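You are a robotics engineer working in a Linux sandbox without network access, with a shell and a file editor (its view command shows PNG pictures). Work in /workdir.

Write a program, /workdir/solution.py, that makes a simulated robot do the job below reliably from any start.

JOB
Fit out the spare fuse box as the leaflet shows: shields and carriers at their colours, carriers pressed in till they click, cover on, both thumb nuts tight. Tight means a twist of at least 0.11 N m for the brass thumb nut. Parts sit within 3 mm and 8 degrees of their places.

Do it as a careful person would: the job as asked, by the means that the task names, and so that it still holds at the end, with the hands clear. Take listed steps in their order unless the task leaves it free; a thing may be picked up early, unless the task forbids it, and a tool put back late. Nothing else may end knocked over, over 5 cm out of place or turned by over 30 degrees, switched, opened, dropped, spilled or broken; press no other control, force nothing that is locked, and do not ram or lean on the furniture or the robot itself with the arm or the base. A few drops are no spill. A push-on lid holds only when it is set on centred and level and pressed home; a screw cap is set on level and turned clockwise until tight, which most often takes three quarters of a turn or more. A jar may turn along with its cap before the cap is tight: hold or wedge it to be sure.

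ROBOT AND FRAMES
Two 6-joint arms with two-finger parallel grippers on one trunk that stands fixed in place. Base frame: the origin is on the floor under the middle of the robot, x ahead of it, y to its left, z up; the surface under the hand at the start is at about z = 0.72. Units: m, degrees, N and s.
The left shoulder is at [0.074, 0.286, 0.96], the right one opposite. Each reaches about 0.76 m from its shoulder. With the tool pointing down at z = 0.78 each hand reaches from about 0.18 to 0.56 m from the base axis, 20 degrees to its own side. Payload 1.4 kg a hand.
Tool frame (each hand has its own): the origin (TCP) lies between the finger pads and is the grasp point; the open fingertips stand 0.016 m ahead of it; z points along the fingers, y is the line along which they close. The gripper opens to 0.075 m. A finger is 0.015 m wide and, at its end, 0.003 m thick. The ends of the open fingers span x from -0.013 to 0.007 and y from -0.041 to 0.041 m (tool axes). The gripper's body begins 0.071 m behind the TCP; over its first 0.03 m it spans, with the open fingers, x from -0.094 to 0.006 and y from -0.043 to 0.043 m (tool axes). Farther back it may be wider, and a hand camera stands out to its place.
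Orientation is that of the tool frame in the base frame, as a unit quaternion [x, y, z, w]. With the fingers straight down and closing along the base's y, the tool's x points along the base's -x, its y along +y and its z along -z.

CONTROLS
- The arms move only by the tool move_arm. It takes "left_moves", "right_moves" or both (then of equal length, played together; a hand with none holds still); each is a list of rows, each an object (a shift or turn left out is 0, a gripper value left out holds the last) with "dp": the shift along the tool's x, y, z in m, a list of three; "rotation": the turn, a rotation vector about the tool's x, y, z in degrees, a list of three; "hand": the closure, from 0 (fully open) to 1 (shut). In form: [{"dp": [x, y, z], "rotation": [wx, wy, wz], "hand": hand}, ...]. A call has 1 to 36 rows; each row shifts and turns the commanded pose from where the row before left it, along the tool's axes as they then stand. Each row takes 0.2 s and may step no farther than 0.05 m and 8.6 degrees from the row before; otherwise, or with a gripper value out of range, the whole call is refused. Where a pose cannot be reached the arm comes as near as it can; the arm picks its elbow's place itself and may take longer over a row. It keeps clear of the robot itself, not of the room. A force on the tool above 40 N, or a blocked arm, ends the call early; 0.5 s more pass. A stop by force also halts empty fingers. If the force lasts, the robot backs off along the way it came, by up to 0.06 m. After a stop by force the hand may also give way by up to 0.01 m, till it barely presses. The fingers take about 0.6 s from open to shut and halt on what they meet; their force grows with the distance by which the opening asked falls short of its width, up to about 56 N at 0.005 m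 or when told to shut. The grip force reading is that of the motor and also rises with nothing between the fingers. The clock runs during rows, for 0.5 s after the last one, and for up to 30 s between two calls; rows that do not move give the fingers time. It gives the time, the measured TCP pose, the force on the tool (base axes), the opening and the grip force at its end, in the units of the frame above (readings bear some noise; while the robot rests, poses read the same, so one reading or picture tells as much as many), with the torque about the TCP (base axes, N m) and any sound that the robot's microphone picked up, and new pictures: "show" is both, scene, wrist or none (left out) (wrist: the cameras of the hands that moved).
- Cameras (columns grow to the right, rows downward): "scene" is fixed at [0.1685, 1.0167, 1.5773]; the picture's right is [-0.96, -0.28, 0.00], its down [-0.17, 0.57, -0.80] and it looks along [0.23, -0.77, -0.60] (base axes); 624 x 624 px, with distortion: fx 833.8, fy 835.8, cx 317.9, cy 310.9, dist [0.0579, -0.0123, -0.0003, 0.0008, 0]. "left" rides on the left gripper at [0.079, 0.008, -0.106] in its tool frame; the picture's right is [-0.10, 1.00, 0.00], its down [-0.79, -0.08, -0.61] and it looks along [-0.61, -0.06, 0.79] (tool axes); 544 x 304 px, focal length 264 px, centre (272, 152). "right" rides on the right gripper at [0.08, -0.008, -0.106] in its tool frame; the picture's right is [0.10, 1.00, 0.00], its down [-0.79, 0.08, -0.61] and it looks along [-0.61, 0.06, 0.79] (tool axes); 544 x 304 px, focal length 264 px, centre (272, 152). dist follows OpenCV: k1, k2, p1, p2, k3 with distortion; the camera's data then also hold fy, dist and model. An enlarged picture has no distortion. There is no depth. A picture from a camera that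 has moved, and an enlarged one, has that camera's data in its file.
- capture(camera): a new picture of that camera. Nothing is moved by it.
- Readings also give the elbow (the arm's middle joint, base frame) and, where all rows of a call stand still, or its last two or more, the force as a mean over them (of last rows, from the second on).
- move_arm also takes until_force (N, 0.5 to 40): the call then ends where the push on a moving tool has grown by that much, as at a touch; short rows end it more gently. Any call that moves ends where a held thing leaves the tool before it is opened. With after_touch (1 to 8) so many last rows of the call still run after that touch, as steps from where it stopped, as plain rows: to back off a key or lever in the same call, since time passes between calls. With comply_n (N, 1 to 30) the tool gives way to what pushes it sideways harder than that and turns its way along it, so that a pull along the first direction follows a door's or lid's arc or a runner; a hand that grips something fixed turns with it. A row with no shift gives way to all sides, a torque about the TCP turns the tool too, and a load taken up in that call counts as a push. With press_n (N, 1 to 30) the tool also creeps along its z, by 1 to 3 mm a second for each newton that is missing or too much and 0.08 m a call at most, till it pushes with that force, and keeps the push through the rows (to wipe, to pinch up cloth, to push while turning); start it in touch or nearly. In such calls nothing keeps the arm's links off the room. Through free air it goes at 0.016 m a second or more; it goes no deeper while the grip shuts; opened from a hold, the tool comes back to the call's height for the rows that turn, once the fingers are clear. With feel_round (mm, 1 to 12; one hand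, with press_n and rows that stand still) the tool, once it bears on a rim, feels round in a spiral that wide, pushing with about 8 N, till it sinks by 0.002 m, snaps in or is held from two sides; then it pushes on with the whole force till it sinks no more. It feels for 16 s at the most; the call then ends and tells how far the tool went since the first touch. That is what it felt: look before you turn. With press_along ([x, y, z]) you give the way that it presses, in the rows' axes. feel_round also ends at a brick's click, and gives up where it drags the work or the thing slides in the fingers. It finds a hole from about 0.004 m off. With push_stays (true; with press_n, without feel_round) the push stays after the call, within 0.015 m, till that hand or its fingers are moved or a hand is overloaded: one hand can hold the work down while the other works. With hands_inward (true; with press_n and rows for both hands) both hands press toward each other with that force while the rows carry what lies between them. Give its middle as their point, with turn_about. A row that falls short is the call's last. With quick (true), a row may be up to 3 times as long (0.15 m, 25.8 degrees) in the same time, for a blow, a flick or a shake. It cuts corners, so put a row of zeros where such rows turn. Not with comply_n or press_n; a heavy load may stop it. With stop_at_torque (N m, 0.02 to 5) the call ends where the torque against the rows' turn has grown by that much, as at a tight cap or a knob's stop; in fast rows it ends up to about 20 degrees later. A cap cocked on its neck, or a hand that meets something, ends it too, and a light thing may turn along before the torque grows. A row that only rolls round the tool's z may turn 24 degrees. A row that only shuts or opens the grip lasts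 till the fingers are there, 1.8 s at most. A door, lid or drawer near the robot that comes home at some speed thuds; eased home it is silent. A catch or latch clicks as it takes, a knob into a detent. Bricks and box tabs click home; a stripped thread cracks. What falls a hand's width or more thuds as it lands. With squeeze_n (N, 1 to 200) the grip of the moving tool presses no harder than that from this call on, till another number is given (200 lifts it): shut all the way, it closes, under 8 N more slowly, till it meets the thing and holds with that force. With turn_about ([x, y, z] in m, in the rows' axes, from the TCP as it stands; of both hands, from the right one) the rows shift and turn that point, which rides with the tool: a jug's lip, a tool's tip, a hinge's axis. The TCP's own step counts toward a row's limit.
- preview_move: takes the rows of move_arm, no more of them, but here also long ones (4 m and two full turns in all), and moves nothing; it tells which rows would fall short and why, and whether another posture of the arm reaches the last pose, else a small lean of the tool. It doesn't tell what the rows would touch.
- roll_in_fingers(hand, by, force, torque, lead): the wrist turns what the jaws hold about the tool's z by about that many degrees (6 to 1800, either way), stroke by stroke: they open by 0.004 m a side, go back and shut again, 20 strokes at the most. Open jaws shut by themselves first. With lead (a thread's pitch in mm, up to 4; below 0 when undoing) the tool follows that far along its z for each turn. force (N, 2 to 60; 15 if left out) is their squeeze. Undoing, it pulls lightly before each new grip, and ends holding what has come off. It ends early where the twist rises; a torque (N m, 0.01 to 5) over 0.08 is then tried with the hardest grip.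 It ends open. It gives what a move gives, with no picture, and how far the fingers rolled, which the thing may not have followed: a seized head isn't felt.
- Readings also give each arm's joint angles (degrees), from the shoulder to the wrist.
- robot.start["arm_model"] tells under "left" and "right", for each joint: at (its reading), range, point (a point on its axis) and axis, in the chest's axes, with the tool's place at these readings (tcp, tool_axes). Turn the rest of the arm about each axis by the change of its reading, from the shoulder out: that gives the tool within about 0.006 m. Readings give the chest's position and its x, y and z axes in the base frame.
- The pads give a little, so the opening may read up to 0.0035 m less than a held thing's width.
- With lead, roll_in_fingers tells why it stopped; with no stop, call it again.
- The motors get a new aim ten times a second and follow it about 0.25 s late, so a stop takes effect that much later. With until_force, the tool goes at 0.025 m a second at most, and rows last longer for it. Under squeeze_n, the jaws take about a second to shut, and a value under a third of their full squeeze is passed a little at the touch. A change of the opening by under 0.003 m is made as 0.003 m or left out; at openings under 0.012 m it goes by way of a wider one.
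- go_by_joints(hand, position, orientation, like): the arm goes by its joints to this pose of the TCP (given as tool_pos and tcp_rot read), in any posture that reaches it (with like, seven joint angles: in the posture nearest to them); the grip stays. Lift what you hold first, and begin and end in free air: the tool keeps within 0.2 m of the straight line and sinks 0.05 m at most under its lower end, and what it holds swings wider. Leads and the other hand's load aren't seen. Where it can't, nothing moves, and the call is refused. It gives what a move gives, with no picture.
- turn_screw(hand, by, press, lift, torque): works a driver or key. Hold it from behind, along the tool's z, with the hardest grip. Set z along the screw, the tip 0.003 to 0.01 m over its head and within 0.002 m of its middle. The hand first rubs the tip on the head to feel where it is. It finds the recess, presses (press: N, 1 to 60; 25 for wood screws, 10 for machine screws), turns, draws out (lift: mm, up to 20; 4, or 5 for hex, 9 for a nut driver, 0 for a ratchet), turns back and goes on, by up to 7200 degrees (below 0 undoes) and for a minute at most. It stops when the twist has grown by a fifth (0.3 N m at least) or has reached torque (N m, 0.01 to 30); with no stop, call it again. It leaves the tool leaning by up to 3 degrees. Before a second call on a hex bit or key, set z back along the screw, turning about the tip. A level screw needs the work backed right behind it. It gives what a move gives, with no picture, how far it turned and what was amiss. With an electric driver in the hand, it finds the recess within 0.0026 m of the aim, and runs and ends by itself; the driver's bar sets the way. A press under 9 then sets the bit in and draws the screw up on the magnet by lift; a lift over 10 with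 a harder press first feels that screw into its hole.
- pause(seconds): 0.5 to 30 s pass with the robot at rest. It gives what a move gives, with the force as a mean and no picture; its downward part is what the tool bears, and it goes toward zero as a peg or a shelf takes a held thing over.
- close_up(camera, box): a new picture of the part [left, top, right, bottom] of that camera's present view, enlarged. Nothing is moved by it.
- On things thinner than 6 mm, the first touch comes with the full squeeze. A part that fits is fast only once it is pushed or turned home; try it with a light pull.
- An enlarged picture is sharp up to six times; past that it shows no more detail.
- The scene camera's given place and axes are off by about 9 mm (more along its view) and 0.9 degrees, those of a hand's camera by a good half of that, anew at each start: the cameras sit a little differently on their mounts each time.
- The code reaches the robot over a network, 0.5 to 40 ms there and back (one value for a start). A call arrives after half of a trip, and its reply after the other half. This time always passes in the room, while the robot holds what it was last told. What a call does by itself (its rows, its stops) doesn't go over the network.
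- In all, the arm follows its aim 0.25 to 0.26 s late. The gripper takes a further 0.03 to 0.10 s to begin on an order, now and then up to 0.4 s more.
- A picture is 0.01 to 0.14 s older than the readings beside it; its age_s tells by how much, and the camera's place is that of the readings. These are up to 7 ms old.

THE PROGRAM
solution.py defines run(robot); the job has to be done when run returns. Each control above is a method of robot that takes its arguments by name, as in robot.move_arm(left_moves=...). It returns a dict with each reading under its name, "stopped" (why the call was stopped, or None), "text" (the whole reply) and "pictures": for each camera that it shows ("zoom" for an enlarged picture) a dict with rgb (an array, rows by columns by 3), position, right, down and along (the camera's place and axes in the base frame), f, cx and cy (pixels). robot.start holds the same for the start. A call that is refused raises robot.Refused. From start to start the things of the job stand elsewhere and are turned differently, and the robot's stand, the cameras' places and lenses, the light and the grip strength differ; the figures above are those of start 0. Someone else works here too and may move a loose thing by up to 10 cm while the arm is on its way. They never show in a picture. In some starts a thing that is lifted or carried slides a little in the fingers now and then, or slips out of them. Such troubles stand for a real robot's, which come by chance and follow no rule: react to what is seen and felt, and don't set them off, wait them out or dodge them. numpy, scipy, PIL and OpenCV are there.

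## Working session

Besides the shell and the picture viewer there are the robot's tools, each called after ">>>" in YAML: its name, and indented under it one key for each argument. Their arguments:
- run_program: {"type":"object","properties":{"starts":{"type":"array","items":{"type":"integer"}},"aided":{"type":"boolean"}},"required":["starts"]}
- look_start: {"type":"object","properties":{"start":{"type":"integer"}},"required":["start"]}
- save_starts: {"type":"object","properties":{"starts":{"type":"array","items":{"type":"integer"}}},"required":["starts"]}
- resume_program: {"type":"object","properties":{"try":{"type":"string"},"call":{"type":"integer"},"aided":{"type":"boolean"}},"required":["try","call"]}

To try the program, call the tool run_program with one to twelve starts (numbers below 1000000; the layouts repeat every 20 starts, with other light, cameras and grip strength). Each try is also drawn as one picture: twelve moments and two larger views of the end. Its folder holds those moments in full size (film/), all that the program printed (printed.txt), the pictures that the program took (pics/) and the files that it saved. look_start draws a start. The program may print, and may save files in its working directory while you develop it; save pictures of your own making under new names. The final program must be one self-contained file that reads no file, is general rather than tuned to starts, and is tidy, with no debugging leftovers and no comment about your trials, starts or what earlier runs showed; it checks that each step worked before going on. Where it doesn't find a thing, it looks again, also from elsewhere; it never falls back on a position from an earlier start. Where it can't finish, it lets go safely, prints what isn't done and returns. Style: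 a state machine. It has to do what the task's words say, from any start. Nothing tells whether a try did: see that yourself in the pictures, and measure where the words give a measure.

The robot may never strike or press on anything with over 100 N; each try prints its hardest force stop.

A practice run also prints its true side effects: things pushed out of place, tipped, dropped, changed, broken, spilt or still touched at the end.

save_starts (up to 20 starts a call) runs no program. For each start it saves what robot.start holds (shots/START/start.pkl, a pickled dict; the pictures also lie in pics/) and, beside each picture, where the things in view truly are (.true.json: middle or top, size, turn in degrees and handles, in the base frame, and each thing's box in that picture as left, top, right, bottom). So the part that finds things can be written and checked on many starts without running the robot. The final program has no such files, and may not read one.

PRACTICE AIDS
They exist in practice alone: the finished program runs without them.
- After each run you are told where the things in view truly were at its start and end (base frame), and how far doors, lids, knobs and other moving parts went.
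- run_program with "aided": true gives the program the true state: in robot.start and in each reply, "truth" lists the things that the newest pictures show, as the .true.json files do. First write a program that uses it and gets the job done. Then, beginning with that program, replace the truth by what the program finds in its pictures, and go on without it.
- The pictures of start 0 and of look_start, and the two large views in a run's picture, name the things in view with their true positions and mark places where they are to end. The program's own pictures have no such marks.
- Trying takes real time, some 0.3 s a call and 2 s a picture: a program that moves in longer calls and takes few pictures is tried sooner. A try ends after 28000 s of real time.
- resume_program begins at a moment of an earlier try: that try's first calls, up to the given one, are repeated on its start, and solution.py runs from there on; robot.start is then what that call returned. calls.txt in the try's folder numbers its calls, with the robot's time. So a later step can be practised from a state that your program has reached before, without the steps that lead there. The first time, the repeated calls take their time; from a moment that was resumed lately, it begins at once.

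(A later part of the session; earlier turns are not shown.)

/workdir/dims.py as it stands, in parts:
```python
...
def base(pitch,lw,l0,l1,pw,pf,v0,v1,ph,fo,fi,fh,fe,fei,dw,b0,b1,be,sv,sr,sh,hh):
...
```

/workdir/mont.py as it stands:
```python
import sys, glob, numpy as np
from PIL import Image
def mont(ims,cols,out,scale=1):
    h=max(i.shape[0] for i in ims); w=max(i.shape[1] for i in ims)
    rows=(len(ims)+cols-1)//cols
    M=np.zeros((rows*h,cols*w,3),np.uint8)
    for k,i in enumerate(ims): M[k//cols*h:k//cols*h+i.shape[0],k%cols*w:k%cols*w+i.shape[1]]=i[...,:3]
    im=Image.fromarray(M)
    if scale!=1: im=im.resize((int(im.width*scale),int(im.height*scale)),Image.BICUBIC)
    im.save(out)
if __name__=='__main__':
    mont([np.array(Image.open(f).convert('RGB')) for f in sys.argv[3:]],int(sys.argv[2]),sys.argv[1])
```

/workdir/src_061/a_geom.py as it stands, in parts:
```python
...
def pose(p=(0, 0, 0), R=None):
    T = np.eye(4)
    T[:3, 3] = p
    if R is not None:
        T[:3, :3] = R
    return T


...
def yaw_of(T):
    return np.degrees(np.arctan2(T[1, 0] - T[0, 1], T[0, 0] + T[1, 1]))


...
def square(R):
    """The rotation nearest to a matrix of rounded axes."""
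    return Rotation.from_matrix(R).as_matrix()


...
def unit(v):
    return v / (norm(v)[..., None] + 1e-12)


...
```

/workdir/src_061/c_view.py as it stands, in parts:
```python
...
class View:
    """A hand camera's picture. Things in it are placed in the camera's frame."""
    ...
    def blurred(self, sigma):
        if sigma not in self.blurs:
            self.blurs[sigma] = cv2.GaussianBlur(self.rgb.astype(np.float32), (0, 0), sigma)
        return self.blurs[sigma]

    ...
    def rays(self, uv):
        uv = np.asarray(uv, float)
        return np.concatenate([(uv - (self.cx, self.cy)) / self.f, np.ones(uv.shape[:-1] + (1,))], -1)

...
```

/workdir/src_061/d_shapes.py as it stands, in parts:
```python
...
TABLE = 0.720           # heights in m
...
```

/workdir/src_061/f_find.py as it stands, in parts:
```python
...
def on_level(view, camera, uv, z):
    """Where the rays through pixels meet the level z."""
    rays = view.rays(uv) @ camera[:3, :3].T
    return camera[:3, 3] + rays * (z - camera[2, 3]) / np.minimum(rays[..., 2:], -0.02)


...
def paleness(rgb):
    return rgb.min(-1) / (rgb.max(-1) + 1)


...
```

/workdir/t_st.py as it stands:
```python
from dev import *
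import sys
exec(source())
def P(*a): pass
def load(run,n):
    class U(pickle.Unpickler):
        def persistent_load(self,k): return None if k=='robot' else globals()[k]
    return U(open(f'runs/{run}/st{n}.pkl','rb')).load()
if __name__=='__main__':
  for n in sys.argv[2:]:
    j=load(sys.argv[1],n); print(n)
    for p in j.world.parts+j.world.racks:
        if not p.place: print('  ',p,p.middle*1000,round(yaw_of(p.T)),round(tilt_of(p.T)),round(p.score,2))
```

```bash
cd /workdir && python3 - <<'E'
import json,glob,cv2,numpy as np
from mont import mont
d=json.load(open('shots/5/pics/000_scene.true.json')); d=d if isinstance(d,list) else d['things']; print(d[0],{t['name'] for t in d})
mont([cv2.resize(cv2.imread(f'shots/{s}/pics/000_scene.png')[130:430,0:330,::-1],None,fx=1.6,fy=1.6) for s in (5,10,14)],3,'v/a.png')
E
```

```text
{'name': 'six-way fuse base', 'centre': [0.447, 0.013, 0.755], 'size': [0.3, 0.11, 0.07], 'yaw': -74.0, 'tilt': 0, 'foot_top_z': [0.72, 0.79], 'box': [253, 271, 357, 400]} {'six-way fuse base', 'white fuse shield', 'fuse cover', 'blue fuse carrier', 'red fuse carrier', 'brass thumb nut', 'blue fuse shield', 'white fuse carrier', 'green fuse carrier', 'green fuse shield', 'yellow fuse shield', 'red fuse shield', 'yellow fuse carrier'}
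```

View /workdir/v/a.png

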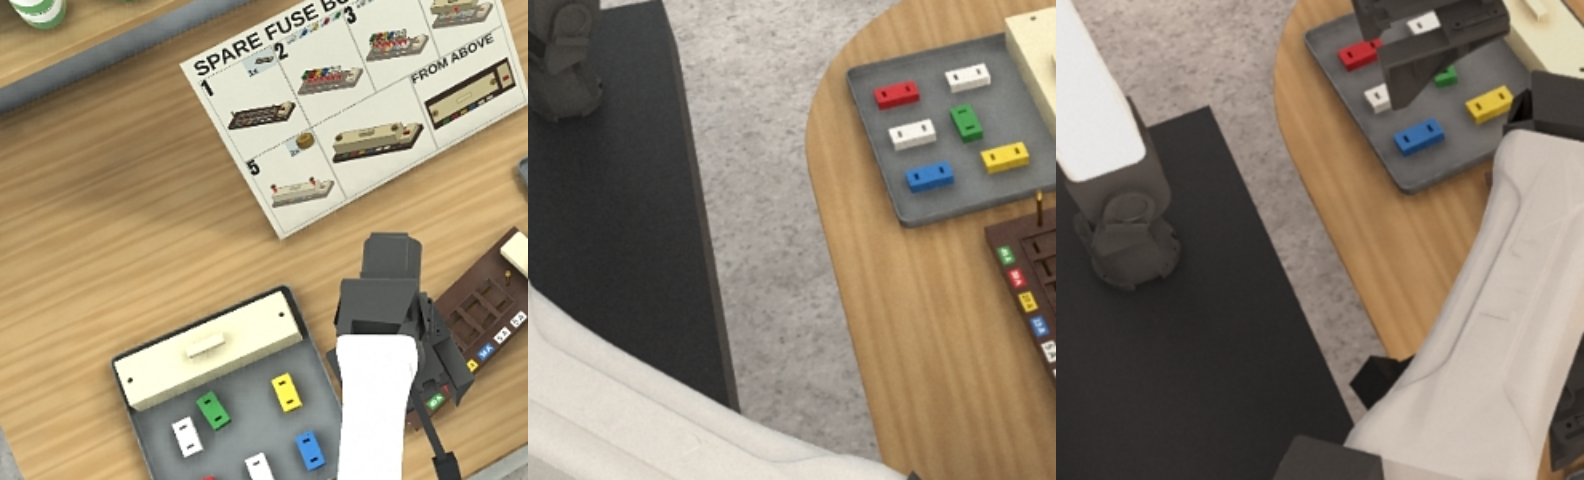

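```bash
cd /workdir && cat > t_n6.py <<'E'
from t_nutpics import *
d=json.load(open('shots/5/pics/000_scene.json')); v=View(dict(d,rgb=np.zeros((624,624,3)),f=d.get('f',d.get('fx'))))
cam=pose(d['position'],square(np.array([d[k] for k in('right','down','along')]).T))
a,b=on_level(v,cam,[(175,279),(329,204)],TABLE); u=unit(b-a); ray=cam[:3,:3]@v.rays((113,170))
top=cam[:3,3]+ray*((a-cam[:3,3])@u)/(ray@u); print(a,b,top,np.degrees(np.arcsin(unit(top-a)[2])))
for r in (312,314,309,307,310,304,306,313,301,308,311):
    x=pickle.load(open(f'nut{r}.pkl','rb')); w=load(f'051_start{r}',x[0]['call'][0]).world; out=[]
    for x in x[:6]:
        im=cv2.imdecode(x['pic']['rgb'],1); v=View(dict(x['pic'],rgb=im)); rgb=v.blurred(1)
        m=cv2.erode(np.uint8((paleness(rgb)>.8)&(rgb.max(-1)>170)),np.ones((3,3)))>0
        Pw=on_level(v,x['camera'],np.argwhere(m)[:,::-1],TABLE)-w.base[:3,3]
        k=(Pw[:,0]>.16)&(Pw[:,0]<.3)&(abs(Pw[:,1]+.025)<.19)
        if k.sum()>1500: out.append(np.r_[np.percentile(Pw[k,0],1),np.percentile(Pw[k,1],[.5,99.5])]*1000)
    print(r,round(w.base[0,3],3),round(yaw_of(w.base)),*[o.round() for o in out[:4]])
E
python3 t_n6.py
```

```text
[0.71 0.18 0.72] [ 0.7  -0.23  0.72] [0.67 0.18 1.27] 85.56604978088608
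312 0.479 0
314 0.415 -4 [ 246. -214.   17.] [ 253. -126.  120.] [ 256. -213.  149.]
309 0.446 12 [ 259. -213.  126.]
307 0.505 -11 [ 236. -214.  154.] [ 240. -214.  163.] [ 232. -214.  164.] [ 236. -158.  109.]
310 0.488 7 [ 238. -199.   33.] [ 233. -195.  163.] [ 229. -200.  164.] [226. -93. 158.]
304 0.448 1 [204. -38. 164.] [ 222. -135.  162.] [ 225. -144.  141.] [ 213. -155.  -23.]
306 0.462 3 [ 241. -192.  156.] [ 223. -164.  158.]
313 0.479 2 [ 197. -214.  164.] [ 202. -214.  164.]
301 0.478 -1 [ 224. -214.  163.] [ 226. -214.   52.]
308 0.485 -4 [ 213. -214.  119.] [ 219. -135.   94.] [217. -99. 165.] [ 205. -110.  163.]
311 0.505 -3 [249. -38. 164.] [ 256. -153.  164.] [232. -96. 164.] [ 240. -170.  134.]
```

```bash
cd /workdir && cat > t_n6.py <<'E'
from t_nutpics import *
l=pickle.load(open('runs/060_start306/log.pkl','rb'))[3]; v=View(dict(l['pic'],rgb=cv2.imdecode(l['pic']['png'],1))); cam=l['camera']
a,b=on_level(v,cam,[(38,5),(397,116)],TABLE); u=unit(b-a)
for a_,uv in ((a,(18,236)),(b,(352,290))):
    ray=cam[:3,:3]@v.rays(uv); top=cam[:3,3]+ray*((a_-cam[:3,3])@u)/(ray@u); print(a_,top,np.degrees(np.arcsin(unit(top-a_)[2])))
E
python3 t_n6.py
```

```text
[ 0.69 -0.14  0.72] [ 0.79 -0.15  0.91] 64.6531804121203
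[0.75 0.29 0.72] [0.85 0.28 0.99] 70.56274827473729
```

```bash
cd /workdir && wc -l src/*.py && cat src/h_world.py
```

```text
   108 src/a_geom.py
   120 src/b_edges.py
   144 src/c_view.py
   214 src/d_shapes.py
   377 src/e_arm.py
   383 src/f_find.py
   135 src/g_plan.py
   240 src/h_world.py
   398 src/i_skills.py
   309 src/j_job.py
  2428 total


# ---------------------------------------------------------------- what is where

SIGHTS = (0.28, 0), (0.22, 30), (0.33, -30)        # distances and headings from which to look
SIDE_SIGHTS = (0.22, 80), (0.22, -80)              # these show what lies behind the base


def viewing_pose(arm, point, distance, yaw=0.0, lean=0.0):
    """A tool pose whose camera shows a point above the fingertips; it leans and turns more if it must."""
    for round_by, more in itertools.product((0, 15, 30), range(0, 45, 5)):
        R = hand_pose((0, 0, 0), yaw - arm.sign * round_by, lean + more)[:3, :3]
        sight = arm.mount[:3, :3] @ unit(np.array([0, -0.25, 1]))
        T = pose(point - R @ (arm.mount[:3, 3] + distance * sight), R)
        T[2, 3] = max(T[2, 3], CLEAR + 0.04)
        if arm.room(T) > 6 and apply(T, hand_points(75))[:, 0].min() > TRUNK:
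            return T
    return None


def alike(a, b):
    return (a.kind, a.colour) == (b.kind, b.colour)


class World:
    """The base, the racks and the parts, as the hand cameras last showed them."""

    def __init__(self):
        self.base, self.base_seen, self.racks, self.parts = None, True, [], []
        self.leads = []         # views of where a part was last known to be

    def solids(self, part=None):
        """Everything known to be in the way of a hand that fetches this part, or a lost one."""
        leaflet = LEAFLET.moved(shift(x=0.045 * (part is None or part.fallen)))
        return ([solid.moved(self.base) for solid in (*BASE_SOLIDS, leaflet)]
                + [solid for p in self.parts + self.racks if p is not part for solid in p.solids()])

    def hiders(self, arm, *without):
        """What may hide an edge from this arm's camera, in the camera's frame."""
        back = inv(arm.camera)
        if arm.held is not None:
            arm.held.T = arm.tool @ arm.in_hand
        return arm.hiders() + [solid.moved(back) for p in self.parts + self.racks for solid in p.solids(0.0003)
                               if p not in without and norm(p.middle - arm.tool[:3, 3]) < 0.2]

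    def over_base(self, point):
        return BASE_SOLIDS[0].depth(apply(inv(self.base), point) * (1, 1, 0) - 0.01 * Z)[0] > 0

    def rack_at(self, point):
        return next((rack for rack in self.racks if rack.solids(0.02)[0].depth(point)[0] > 0), None)

    def lose(self, part):
        self.parts.remove(part)
        behind = apply(self.base, (0.06, 0, 0))
        self.leads = [(part.middle, *sight) for sight in SIGHTS] + [(behind, *sight) for sight in SIDE_SIGHTS]

    def parts_for(self, place):
        return [p for p in self.parts if alike(p, place)]

    def look_around(self, arm, view):
        """Enter the loose parts that the camera shows at rest, and their racks."""
        eye = arm.camera[:3, 3]
        for new in find_parts(view, arm.camera, arm.hiders()):
            same = [p for p in self.parts if norm(p.middle - new.middle) < (0.06 if p.kind is new.kind is COVER else 0.018)]
            drawn = LEAFLET.moved(self.base).hides(eye, eye + 1.5 * (new.middle - eye)[None])[0]
            if drawn or self.over_base(new.middle) or any(p.place or p.fallen or p is arm.held for p in same):
                continue
            if same and alike(same[0], new) and same[0].lying == new.lying:
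                same[0].T, same[0].score = new.T, max(new.score, same[0].score)
            elif not same or new.score > same[0].score - 0.05:
                self.parts = [p for p in self.parts if p not in same] + [new]
        self.find_racks(arm, view)

    def look_for(self, arm, view, sort, near):
        """Enter one part of a sort that may lie anyhow and on anything, if the camera shows it."""
        decoys = [solid for p in self.parts_for(sort) for solid in p.solids(0.008)]
        decoys += [YELLOW_LABEL.moved(self.base)] * (sort.kind is NUT)
        hiders = arm.hiders() + [decoy.moved(inv(arm.camera)) for decoy in decoys]
        fit, merit = Hunt(view, arm.camera, sort, near, hiders, self.solids()).best()
        if sort.kind is NUT and merit > 0:
            P('   wide', merit)
            view = arm.look(fit.T[:3, 3], np.clip(fit.T[2, 3] / 0.1, 2, 4))
            fit, merit = Hunt(view, arm.camera, sort, near, hiders, self.solids()).best()
        part = Part(sort.kind, sort.colour, arm.camera @ fit.T, fit.score, fallen=True)
        P('   hunt', part, f'{merit:.2f} {fit.score:.2f}', fit.count, part.middle * 1000, part.T[2, :3])
        least = (0.2, 0.65) if sort.kind is NUT else (0.4, 0.73)
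        if merit > least[0] and fit.score > least[1] and on_table(part.middle) and self.see_again(arm, part, 5):
            self.parts.append(part)

    def find_racks(self, arm, view):
        """Enter the racks in which the carriers in this picture stand."""
        for part in self.parts:
            if part.kind is CARRIER and not (part.lying or self.over_base(part.middle) or self.rack_at(part.T[:3, 3])):
                guesses = (inv(arm.camera) @ part.T @ shift(y=y) for y in (-0.07, 0, 0.07))
                fit = max((Fit([view], RACK.shape, T, spread(3, 1.5), self.hiders(arm), reach=4) for T in guesses),
                          key=lambda fit: fit.score * (fit.count > 80))
                P('   rack?', part, fit.score, fit.count)
                if fit.score > 0.6 and fit.count > 80:
                    self.racks.append(Part(RACK, 'black', arm.camera @ fit.T))

    def see_rack(self, arm, rack, views):
        """Measure a rack anew; by what pose it was off."""
        fit = Fit(views, RACK.shape, inv(arm.camera) @ rack.T, spread(4, 1), self.hiders(arm, rack), 3, 6)
        P('   rack', f'{fit.score:.2f}', fit.count, untwist(inv(rack.T) @ arm.camera @ fit.T) / spread(1, 1))
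        if fit.score < 0.45:
            raise Setback('the rack is not clearly seen')
        before, rack.T = rack.T, arm.camera @ fit.T
        return rack.T @ inv(before)

    def survey(self, arm, point, distance=0.28, yaw=0.0, missing=None):
        T = viewing_pose(arm, np.array([*point[:2], TRAY]), distance, yaw)
        if T is not None:
            arm.travel(T)
            view = arm.look()
            if missing:
                self.look_for(arm, view, missing, point)
            self.look_around(arm, view)

    def see_again(self, arm, part, search, enough=0.76):
        """Measure a resting part anew from where the hand is; False if it isn't there.

        It is looked for up to `search` mm aside. With a score of `enough` its marks may be hidden.
        """
        guess, hiders = inv(arm.camera) @ part.T, self.hiders(arm, part)
        view = arm.look() if part.kind is COVER else arm.look(apply(inv(arm.camera), part.middle))
        doubt = resting_doubt(part.kind, part.T)
        if part.fallen or self.over_base(part.middle) and part.kind is not NUT:
            doubt, hiders = spread(4, 5), hiders + [FRAME.moved(inv(arm.camera) @ self.base)]
        if search < 5:
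            doubt[:3] = 1.5 * MM
        fit = Fit([view], part.kind.shape, guess, doubt, hiders, 3.5 if search > 4 else 2.5, search)
        P('   see', part, f'{fit.score:.2f}', untwist(inv(guess) @ fit.T) / spread(1, 1))
        seen = convincing(fit) or fit.score > enough and fit.count > 50
        if seen:
            part.T = arm.camera @ fit.T
        return seen

    def see_held(self, arm):
        """Measure how the held part sits in the fingers, where it may have slid; gives the picture."""
        part, back = arm.held, inv(arm.mount)
        view = arm.look(None if part.kind is COVER else apply(back, (0, 0, 0.022)))
        across = np.abs(arm.in_hand[1, :3]) > 0.7
        doubt = np.r_[np.where(across, 0.7 * MM, 3 * MM), np.radians(np.where(across, 5, 1))]
        slides = [shift(x * MM, 0, z * MM) for z in (0, 3, -3, 6, 9) for x in (0, 4, -4)]
        pivots = [pose(FINGERTIP) @ turn(Y, angle) @ pose(-FINGERTIP) for angle in (15, -15, 30, -30)]
        fits = [Fit([view], part.kind.shape, back @ arm.in_hand, doubt, self.hiders(arm, part))]
        if fits[0].score < 0.77:
            fits += [Fit([view], part.kind.shape, back @ change @ arm.in_hand, doubt, arm.hiders())
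                     for change in slides + pivots]
        fit = max(fits, key=lambda fit: fit.score + 0.03 * (fit in fits[:2]))
        P('   held', f'{fit.score:.2f}', untwist(inv(back @ arm.in_hand) @ fit.T) / spread(1, 1), fits.index(fit))
        if fit.score < 0.6 or fit.count < 25:
            raise Setback(f'the {part} is not seen in the fingers')
        arm.in_hand = arm.mount @ fit.T
        return view

    def base_guesses(self, arm, view, shape, hiders):
        guess = inv(arm.camera) @ self.base
        yield Fit([view], shape, guess, spread(6, 0.3), hiders, reach=6, tags=('label', 'plate', 'shield')).T
        yield guess
        yield Fit([view], shape, guess, spread(8, 0.5), hiders, reach=5, search=15).T
        found = find_base(view, arm.camera, arm.hiders(), spread(15, 2))
        if found is not None:
            yield found.T

    def see_base(self, arm, views):
        """Measure the base anew, from pictures taken where the hand is; the first is the whole view."""
        fitted = [p for p in self.parts if p.place and p.place.done and p.kind in (SHIELD, COVER)]
        shape = base_shape(tuple(p.place.way for p in fitted if p.kind is SHIELD), COVER in [p.kind for p in fitted])
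        hiders, fits = self.hiders(arm, *fitted), []
        for start in self.base_guesses(arm, views[0], shape, hiders):
            guess = inv(arm.camera) @ levelled(arm.camera @ start, PLATE)
            fits.append(Fit(views, shape, guess, spread(6, 1), hiders, reach=3, start=start))
            if fits[-1].score > 0.76:
                break
        fit = max(fits, key=lambda f: f.score)
        P('   base', f'{fit.score:.2f}', len(fits), fit.count, untwist(inv(self.base) @ arm.camera @ fit.T) / spread(1, 1))
        self.base_seen = fit.score > 0.57
        if not self.base_seen:
            raise Setback('the base is not clearly seen')
        moved = arm.camera @ fit.T @ inv(self.base)
        for part in self.parts:
            if part is not arm.held and self.over_base(part.middle):
                part.T = moved @ part.T
        self.base = arm.camera @ fit.T

    def overlook_base(self, arm, yaw=0):
        """Measure the base from where the whole of it shows; gives the picture."""
        T = viewing_pose(arm, apply(self.base, (-0.02, 0, 0)), 0.25, yaw, 10)
        if T is not None:
            arm.travel(T)
        view = arm.look()
        self.see_base(arm, [view])
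        return view

    def sits(self, arm, part, seat, view):
        """Whether a part shows in its seat: held to the seat's level it fits as well as left free."""
        guess = inv(arm.camera) @ self.base @ seat
        hiders = self.hiders(arm, part) + [FRAME.moved(guess)] * (part.kind is SHIELD)
        level = Fit([view], part.kind.shape, guess, np.r_[spread(2, 0)[:2], 1e-4, 0.003, 0.003, 0.03], hiders, 2.5)
        free = Fit([view], part.kind.shape, guess, spread(4, 5), hiders, 3.5, 4)
        P('  sits', part, f'{level.score:.2f} {free.score:.2f}', *(untwist(inv(guess) @ f.T) / spread(1, 1) for f in (level, free)))
        slack = 0.08 if tilt_of(inv(guess) @ free.T) < 4 else 0.02
        play = 0.0018 if part.kind is SHIELD else 0.0027
        return level.score > max(0.6, free.score - slack) and norm((level.T - guess)[:3, 3]) < play

    def measure(self, arm, seat):
        """The held part's pose in the frame of a seat on the base, from new pictures."""
        near = self.see_held(arm)
        self.see_base(arm, [arm.look(), near])
        return inv(self.base @ seat) @ arm.tool @ arm.in_hand


def learn_hand(arm):
    for x, y, yaw in ((0.4, 0.36, 0), (0.42, 0.22, 20), (0.4, 0.42, -30), (0.36, 0.3, 50)):
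        arm.move(hand_pose((x, arm.sign * y, 0.9), arm.sign * yaw, 10), pace=0.035)
        if arm.find_fingers():
            return
    raise Setback(f'the {arm.side} camera does not show its fingers well')


def learn_arm(arm, world):
    """Look at the base from several postures, to learn how far the readings are off."""
    views = ((0, 0.27, 0, 5), (0.05, 0.2, 0, 25), (-0.03, 0.22, -55, 5), (0.08, 0.22, -15, -5),
             (0.08, 0.22, 40, 15), (0, 0.2, -30, 30), (0.03, 0.3, 15, 15), (-0.05, 0.3, -10, 20))
    for along, distance, yaw, lean in views:
        middle = shift(0.45, 0.05, PLATE) if world.base is None else world.base
        T = viewing_pose(arm, apply(middle, (-0.02, arm.sign * along, 0)), distance, arm.sign * yaw, lean)
        if T is None:
            continue
        arm.move(T, pace=0.035, rest=5)
        fit = find_base(arm.look(), arm.camera, arm.hiders(), spread(15, 4))
        if fit is not None:
            if world.base is None:
                world.base = levelled(arm.camera @ fit.T, PLATE)
            arm.calibrate(world.base, fit)
        if len(arm.sightings) >= 6:
            break
    if len(arm.sightings) < 3:
        raise Setback('the base is not to be seen')
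```

```bash
cd /workdir && cat src/i_skills.py
```

```text
# ---------------------------------------------------------------- handling

FREE_TWIST = 0.05       # N m, about what the joints' friction reads as
TIGHT = 0.19            # N m over that friction, well above the 0.11 asked for


def way_out(T):
    """The steepest way up along which the pads of a hand at T slide off a part."""
    return unit(Z - T[2, 1] * T[:3, 1])


def take(arm, world, part, grip):
    """Come down on a part by sight and shut the fingers on it; False if it has moved.

    A fallen part that can't be made out from there is taken where the search has just shown it.
    """
    planned, blind = part.T, grip.edge_on(part) or grip.hidden(arm, part, world.solids(part)) > 0.5
    arm.travel(shift(z=0.05) @ part.T @ grip.T)
    arm.grip(grip.width + SPARE)
    for tries in range(7):
        search, enough = (4, 0.56) if tries else (14, 0.76)
        if not (blind or world.see_again(arm, part, search, enough)):
            world.lose(part)
            arm.rise(0.05 * (tries > 0))
            world.look_around(arm, arm.look())
            return False
        if np.abs(untwist(inv(planned) @ part.T) / spread(14, 12)).max() > 1:
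            return False
        goal = part.T @ grip.T
        closing, out = goal[:3, 1], way_out(goal)
        along, across, up = np.array([np.cross(closing, out), closing, out]) @ (arm.tool - goal)[:3, 3] / MM
        P('   off', np.array([along, across, up]))
        fine = np.array([1.8 if part.kind is NUT else 3, 3.5, 0.15 * grip.depth / MM])
        if (np.abs([along, across, up]) < fine * (1 + np.array([0.12, 0.12, 0.3]) * tries)).all():
            break
        above = up > grip.depth / MM and (up > 25 or max(abs(along), abs(across)) > 3.5)
        arm.move(pose(out * above * (grip.depth + 0.006)) @ goal, pace=0.012)
    else:
        raise Setback(f'the fingers do not get down to the {part}')
    arm.grip(0, 25 if part.kind is SHIELD else 45)
    P('   gap', arm.gap, grip.width, arm.reply[arm.side + '_grasp_force'])
    if abs(arm.gap - grip.width + 0.001) > 0.003:
        if blind:
            world.lose(part)
        arm.grip(grip.width + SPARE)
        raise Setback(f'the fingers missed the {part}')
    arm.held, arm.in_hand, arm.clicked, arm.slipped = part, inv(arm.tool) @ part.T, False, False
    arm.in_hand[1, 3] = inv(grip.T)[1, 3]
    return True


def let_go(arm, spare=LET_GO):
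    arm.held.T, arm.held = arm.tool @ arm.in_hand, None
    arm.grip(arm.gap + 0.001 + spare)
    back = pose(0.028 * way_out(arm.tool)) @ arm.tool
    if abs(arm.tool[2, 1]) > 0.3 and arm.room(back) > 1.5:
        arm.move(back, pace=0.006, free=False)
    arm.rise(0.04, pace=0.012, free=False)


class Place:
    """Where a part belongs on the base."""

    rack, steepest = None, 44

    def __init__(self, kind, colour, y, z, way=None):
        self.kind, self.colour, self.way, self.seat = kind, colour, way, shift(0, y * MM, z * MM)
        self.on_stud, self.done, self.put_off = abs(y) == STUD, False, 0

    def __str__(self):
        return f'{self.colour} {self.kind.name}' + (f' in way {self.way + 1}' if self.way is not None else '')

    def where(self, world):
        return world.base @ self.seat

    def height(self, world, part):
        return (inv(self.where(world)) @ part.T)[2, 3]

    def bother(self, grip, side):
        """A nut is brought onto its stud well only if the camera sees it from above."""
        return self.on_stud * ((grip.lean - 5) / 10) ** 2

    def entries(self, world):
        """For each side that the part may tilt to, its poses on its way in."""
        S = self.where(world)
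        if self.kind is SHIELD:
            return {side: [S @ tilted_shield(side, 0, 1)] for side in (1, -1)}
        if self.kind is CARRIER:
            return {side: [S @ tilted_carrier(side, 0, 4, 0), S] for side in (1, -1)}
        return {0: [S]}


class Rest:
    """Where a part is left for a while, in a rack or on a level face.

    It may be let go tilted about an axis of its own, as it then rights itself.
    """

    done = on_stud = False

    def __init__(self, kind, T, rack=None, axis=X):
        self.kind, self.T, self.rack, self.axis = kind, T, rack, axis
        self.steepest = 44 if rack else 86

    def __str__(self):
        return 'rack' if self.rack else 'table'

    def where(self, world):
        return self.T

    def tipped(self, tilt):
        """The part's pose there when it is tilted onto one of its edges."""
        T, box = self.T @ turn(self.axis, tilt), self.kind.holds[0]
        return shift(z=apply(self.T, box)[:, 2].min() - apply(T, box)[:, 2].min()) @ T

    def bother(self, grip, tilt):
        return (tilt / 22) ** 2

    def entries(self, world):
        """The tilts that stay well short of the one at which the part would topple."""
        height = lambda tilt: apply(self.tipped(tilt), self.kind.balance)[2]
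        return {tilt: [self.tipped(tilt)] for tilt in sorted(range(-40, 41, 10), key=abs)
                if height(1.4 * tilt) >= height(1.3 * tilt)}


def tilted_shield(side, inward, height):
    """A shield's pose over its seat, with its near corner low: so many mm inward and up."""
    corner = np.array([-24, side * 12, 0]) * MM
    return pose(corner + np.array([inward, -side * inward, height]) * MM,
                rot(Y, -4.5) @ rot(X, -side * 9)) @ pose(-corner)


def tilted_carrier(side, along, across, height):
    """A carrier's pose over its seat, with its blades' low corners so many mm from the slots' middle."""
    return pose(np.array([along, side * across, height]) * MM,
                rot(X, -side * 12)) @ shift(0, -side * 0.00375, 0.018)


def set_shield(arm, world, place, side):
    """Put the shield's low corner into its pocket, slide it into the pocket's corner and let go."""
    corner, pushes = np.array([-24, side * 12, 0]) * MM, 0
    arm.travel(world.base @ place.seat @ tilted_shield(side, 3, 26) @ inv(arm.in_hand))
    for _ in range(12):
        E = world.measure(arm, place.seat)
        x, y, z = (apply(E, corner) - corner) * (1, -side, 1) / MM
        P('  corner', np.array([x, y, z]), np.degrees(rotvec(E[:3, :3])))
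        S = world.base @ place.seat
        if z > 13 or z > 3 and min(x, y) < 0.7:
            pushes = 0
            arm.hover(S @ tilted_shield(side, 3, 9))
        elif z > 3:
            arm.lead(*[S @ tilted_shield(side, 3, height) for height in ((6, -1) if z > 6 else [1 - z])])
        elif max(x, y) > 0.4 and pushes < 3:
            pushes += 1
            arm.lead(S @ tilted_shield(side, -2 - pushes, min(-0.5, 0.3 - 1.5 * z)))
        else:
            return let_go(arm)
    raise Setback(f'the {arm.held} does not go into its pocket')


def set_carrier(arm, world, place, side):
    """Sweep the blades' low corners into the shield's slots, then set the carrier upright."""
    way, step = 1, 'hover'
    arm.travel(world.base @ place.seat @ tilted_carrier(side, -4.5, 1, 20) @ inv(arm.in_hand))
    for _ in range(16):
        E = world.measure(arm, place.seat)
        x, y, z = apply(E, (0, side * 0.00375, -0.018)) * (way, side, 1) / MM
        P('  blade', step, np.array([x, y, z]), np.degrees(rotvec(E[:3, :3])))
        S = world.base @ place.seat
        tilted = lambda along, across, height: S @ tilted_carrier(side, way * along, across, height)
        if step == 'upright':
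            if z < -3.5:
                return
            way, step = -way, 'hover'
            arm.rise(0.008, free=False)
        if step == 'hover':
            if z > 9 or not -9 < x < -1.5:
                arm.hover(tilted(-4.5, 1, 5))
            else:
                arm.lead(tilted(min(x, -4), 1, -2.5), tilted(5, 1, -3), pace=0.0015)
                step = 'sweep'
        elif x > 3.3 and z > -1.5:
            way = -way
            arm.lead(tilted(5, 1, -3), pace=0.0015)
        else:
            arm.lead(tilted(0, 6.5, -5), S @ shift(z=0.009), S @ shift(z=0.006), pace=0.003)
            step = 'upright'
    raise Setback(f'the {arm.held} does not go into its shield')


def press_carrier(arm):
    """Press harder and harder till the carrier clicks, then ease off."""
    since = arm.q
    for newtons in (5, 9, 13, 17, 21, 25, 29, 32, 34, 34, 34):
        arm.push(newtons, arm.in_hand[:3, 3], since)
        P('  push', newtons, 'snap' * arm.clicked)
        if arm.clicked:
            break
    for share in (0.5, 0):
        arm.push(share * newtons, arm.in_hand[:3, 3], since)


def cover_pose(first, second):
    """The cover's pose with its holes so many mm off their places; the first is by the switch."""
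    a, b = (np.add(off, (0, y, 41)) * MM for off, y in ((first, -STUD), (second, STUD)))
    y = unit(b - a)
    x = unit(np.cross(y, Z))
    return pose(a, np.c_[x, y, np.cross(x, y)]) @ shift(0, STUD * MM, -0.041)


def set_cover(arm, world):
    """Lower the cover round the studs, and dab one hole onto its stud and then the other.

    The cover hides the base, so it is the cover's sinking that tells when a stud is through.
    """
    def lead(first, second, pace=0.003):
        arm.lead(world.base @ cover_pose(first, second), pace=pace)
        E = inv(world.base) @ arm.tool @ arm.in_hand
        holes = np.array([apply(E, (0, y * MM, 0.041)) / MM - (0, y, 41) for y in (-STUD, STUD)])
        P('  holes', np.array(first), np.array(second), *holes)
        return holes

    def dab(hole, asides, lead_hole):
        aim = np.zeros(2)
        for aside in asides:
            lead_hole((*aim + aside, 17))
            *landed, height = lead_hole((*aim + aside, 3))[hole]
            if height < 8:
                return
            lead_hole((*landed, 22))
            world.see_held(arm)
            aim = np.clip(aim - 0.4 * (landed - aside), -3, 3)
        raise Setback('the cover does not find a stud')

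    arm.travel(world.base @ shift(z=0.062) @ inv(arm.in_hand))
    world.see_held(arm)
    arm.hover(world.base @ shift(z=0.055))
    for heights in ((40, 40), (24, 30)):
        if (lead(heights[0] * Z, heights[1] * Z, 0.005)[:, 2] - heights).max() > 6:
            raise Setback('the cover meets something on its way down')
    world.see_held(arm)
    spiral = [rot(Z, 137 * k)[:2, 0] * (1.5 + 0.15 * k) * (k > 1) for k in range(24)]
    dab(0, spiral, lambda off: lead(off, (*off[:2], 14 + off[2] / 2)))
    across = [np.array([x, 0]) for x in (0, 0, 2, -2, 3.5, -3.5, 1, -1, 5, -5)]
    dab(1, across, lambda off: lead((0, 0, 1), (off[0], 0, off[2])))
    for x in (0, 2, -2):
        if lead((x, 0, -5), (x, 0, -5))[:, 2].max() < 2:
            break
    let_go(arm)


def set_down(arm, T):
    """Stand the held part on a level face, by leading it a little below its pose there."""
    arm.travel(shift(z=0.015) @ T @ inv(arm.in_hand))
    arm.hover(shift(z=0.008) @ T)
    arm.lead(shift(z=-0.005) @ T, pace=0.003)
    let_go(arm, 0.008)


def set_in_rack(arm, world, rest, tilt):
    """Sweep a carrier's blades across a rack's top till they drop into its slots, and let go.

    The camera errs along the blades, so a sweep that misses is taken to show where the top is.
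    """
    corner = np.array([0, np.sign(-tilt) * 0.00375, -0.018])
    sunk = -apply(inv(rest.T) @ rest.tipped(tilt), corner)[2] / MM
    way, top, swept, presses = 1, 0, False, 0

    def at(along, height):
        off = np.array([way * along, 0, top + sunk + height]) * MM
        return pose(rest.T[:3, :3] @ off) @ rest.tipped(tilt)

    arm.travel(at(-3.5, 22) @ inv(arm.in_hand))
    for _ in range(16):
        near = world.see_held(arm)
        rest.T = world.see_rack(arm, rest.rack, [arm.look(), near]) @ rest.T
        x, _, z = apply(inv(rest.T) @ arm.tool @ arm.in_hand, corner) * (way, 1, 1) / MM - top * Z
        P('  rack', x, z, sunk, top)
        if z + top / 2 < 3 - sunk:
            return let_go(arm, 0.01)
        if x < 2.5 and (z < -2.5 or swept and x > -1.2):
            presses += 1
            if presses > 3:
                break
            arm.lead(at(x * (abs(x) > 2.5), -sunk - 2 - presses), pace=0.003)
        elif swept or z > 9 or not 1 < abs(x) < 6:
            if swept:
                top, swept = max(top + min(z, -0.7), -8), False
                arm.rise(0.007, free=False)
            arm.hover(at(-3, 5))
        else:
            way, swept = -way if x > 0 else way, True
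            arm.lead(at(-abs(x), -3.5), at(5, -5), pace=0.0015)
    raise Setback(f'the {arm.held} does not go into the rack')


def set_nut(arm, world, place):
    """Stand the nut on the stud's tip, again and again, till it sinks to the thread; start it there.

    The camera errs most along its line of sight. How much, the tip's known height shows.
    """
    def at(xy, height):
        return place.where(world) @ pose((np.r_[xy, height] + error) * MM)

    aim, aside, error, on_tip = np.zeros(2), np.zeros(2), np.zeros(3), [TIP - 1]
    arm.travel(at(aim, 21) @ inv(arm.in_hand))
    world.measure(arm, place.seat)
    sight = (inv(place.where(world)) @ arm.camera)[:3, 3]
    for hop in range(16):
        arm.hover(at(aim + aside, 13.5 if hop else 16))
        arm.lead(at(aim + aside, 3))
        seen = world.measure(arm, place.seat)[:3, 3] / MM
        by_stud = seen - sight * (seen[:2] @ sight[:2]) / (sight[:2] @ sight[:2])
        centred = norm(by_stud[:2]) < 1.6 and abs(by_stud[2] - THREAD) < 1.8
        P('  nut', aim, aside, seen, by_stud, centred, np.median(on_tip))
        if centred:
            turn_nut(arm, world, heading_of(arm.tool) - 40, 20, [FREE_TWIST] * 5)
        else:
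            on_tip.append(seen[2])
        if centred and seen[2] < np.median(on_tip) - 2 or arm.holds_fast():
            return let_go(arm, 0.012)
        error = sight / sight[2] * (np.median(on_tip) - TIP)
        miss = (seen - error)[:2]
        aim = np.clip(aim - 0.5 * (miss - aside), -3, 3)
        aside = rot(Z, 130 * hop)[:2, 0] * 1.3 * (norm(miss) < 1.3)
    raise Setback('the nut does not go onto its stud')


def strokes_for(arm, seat):
    """The grip with which a hand can be carried farthest round a stud, and its last and first heading."""
    choices = []
    for lean in (10, 15, 20, 25):
        grip = shift(z=-0.0005) @ nut_grip(0, lean).T
        room = {heading: arm.room(flat(*seat[:3, 3], heading) @ grip) for heading in range(-160, 161, 10)}
        for good, run in itertools.groupby(room, lambda heading: room[heading] > 9):
            run = list(run)[-21:]
            choices.append((good * (run[-1] - run[0]), grip, run[0], run[-1]))
    return max(choices, key=lambda choice: choice[0])


def grip_on_stud(arm, world, nut, grip, heading):
    """Bring the open fingers round a nut on its stud by sight, and shut them."""
    world.see_base(arm, [arm.look()])
    seat = nut.place.where(world)
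    if not (world.see_again(arm, nut, 4) or world.see_again(arm, nut, 9)):
        nut.T = seat @ shift(z=nut.place.height(world, nut))
    goal = pose((*nut.T[:2, 3], seat[2, 3]), seat[:3, :3] @ rot(Z, heading - yaw_of(seat))) @ grip
    if (arm.tool - goal)[2, 3] > 0.012:
        arm.move(shift(z=0.014) @ goal)
    for _ in range(3):
        P('   off', (inv(goal) @ arm.tool)[:3, 3] / MM, 'nut at', (inv(seat) @ nut.T)[:3, 3] / MM)
        if (np.abs(inv(goal) @ arm.tool)[:3, 3] < np.array([2.5, 2.5, 1.8]) * MM).all():
            break
        arm.move(goal)
    arm.grip(0, 40)
    if arm.gap < 0.016:
        world.lose(nut)
        raise Setback('the nut is not on its stud')
    arm.in_hand = inv(arm.tool) @ nut.T
    arm.in_hand[1, 3] = 0


def turn_nut(arm, world, last, step, twists):
    """Turn the gripped nut clockwise in steps, to the heading `last`; True once it is tight.

    `twists` gathers the readings so far, most of which are only the joints' friction.
    """
    axis = pose((arm.tool @ arm.in_hand)[:3, 3], world.base[:3, :3])
    grip, heading = inv(axis) @ arm.tool, heading_of(arm.tool)
    while heading > last:
        heading = max(heading - (3 if twists[-1] > np.median(twists) + 0.08 else step), last)
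        if arm.room(axis @ turn(Z, heading - heading_of(axis @ grip)) @ grip) < 4:
            break
        arm.swing(shift(z=-0.002) @ axis, grip, heading)
        twists.append(arm.twist)
        if min(twists[-2:]) > np.median(twists) + TIGHT:
            return True
    return False


def screw_down(arm, world, nut):
    """Screw a nut down its stud, stroke by stroke, till it bears the twist; the fingers end open."""
    sweep, grip, last, first = strokes_for(arm, nut.place.where(world))
    arm.travel(flat(*nut.place.where(world)[:3, 3] + 0.022 * Z, first) @ grip)
    arm.grip(0.032)
    twists = [FREE_TWIST] * 5
    for stroke in range(4000 // max(sweep, 60)):
        grip_on_stud(arm, world, nut, grip, first)
        n = len(twists)
        tight = turn_nut(arm, world, last, sweep if nut.place.height(world, nut) > 0.003 else 25, twists)
        P('  stroke', stroke, first, last, np.array(twists[n:]))
        arm.grip(0.032)
        if tight:
            return arm.rise(0.04, pace=0.012, free=False)
        arm.swing(nut.place.where(world), grip, first)
    raise Setback('the nut does not get tight')
```

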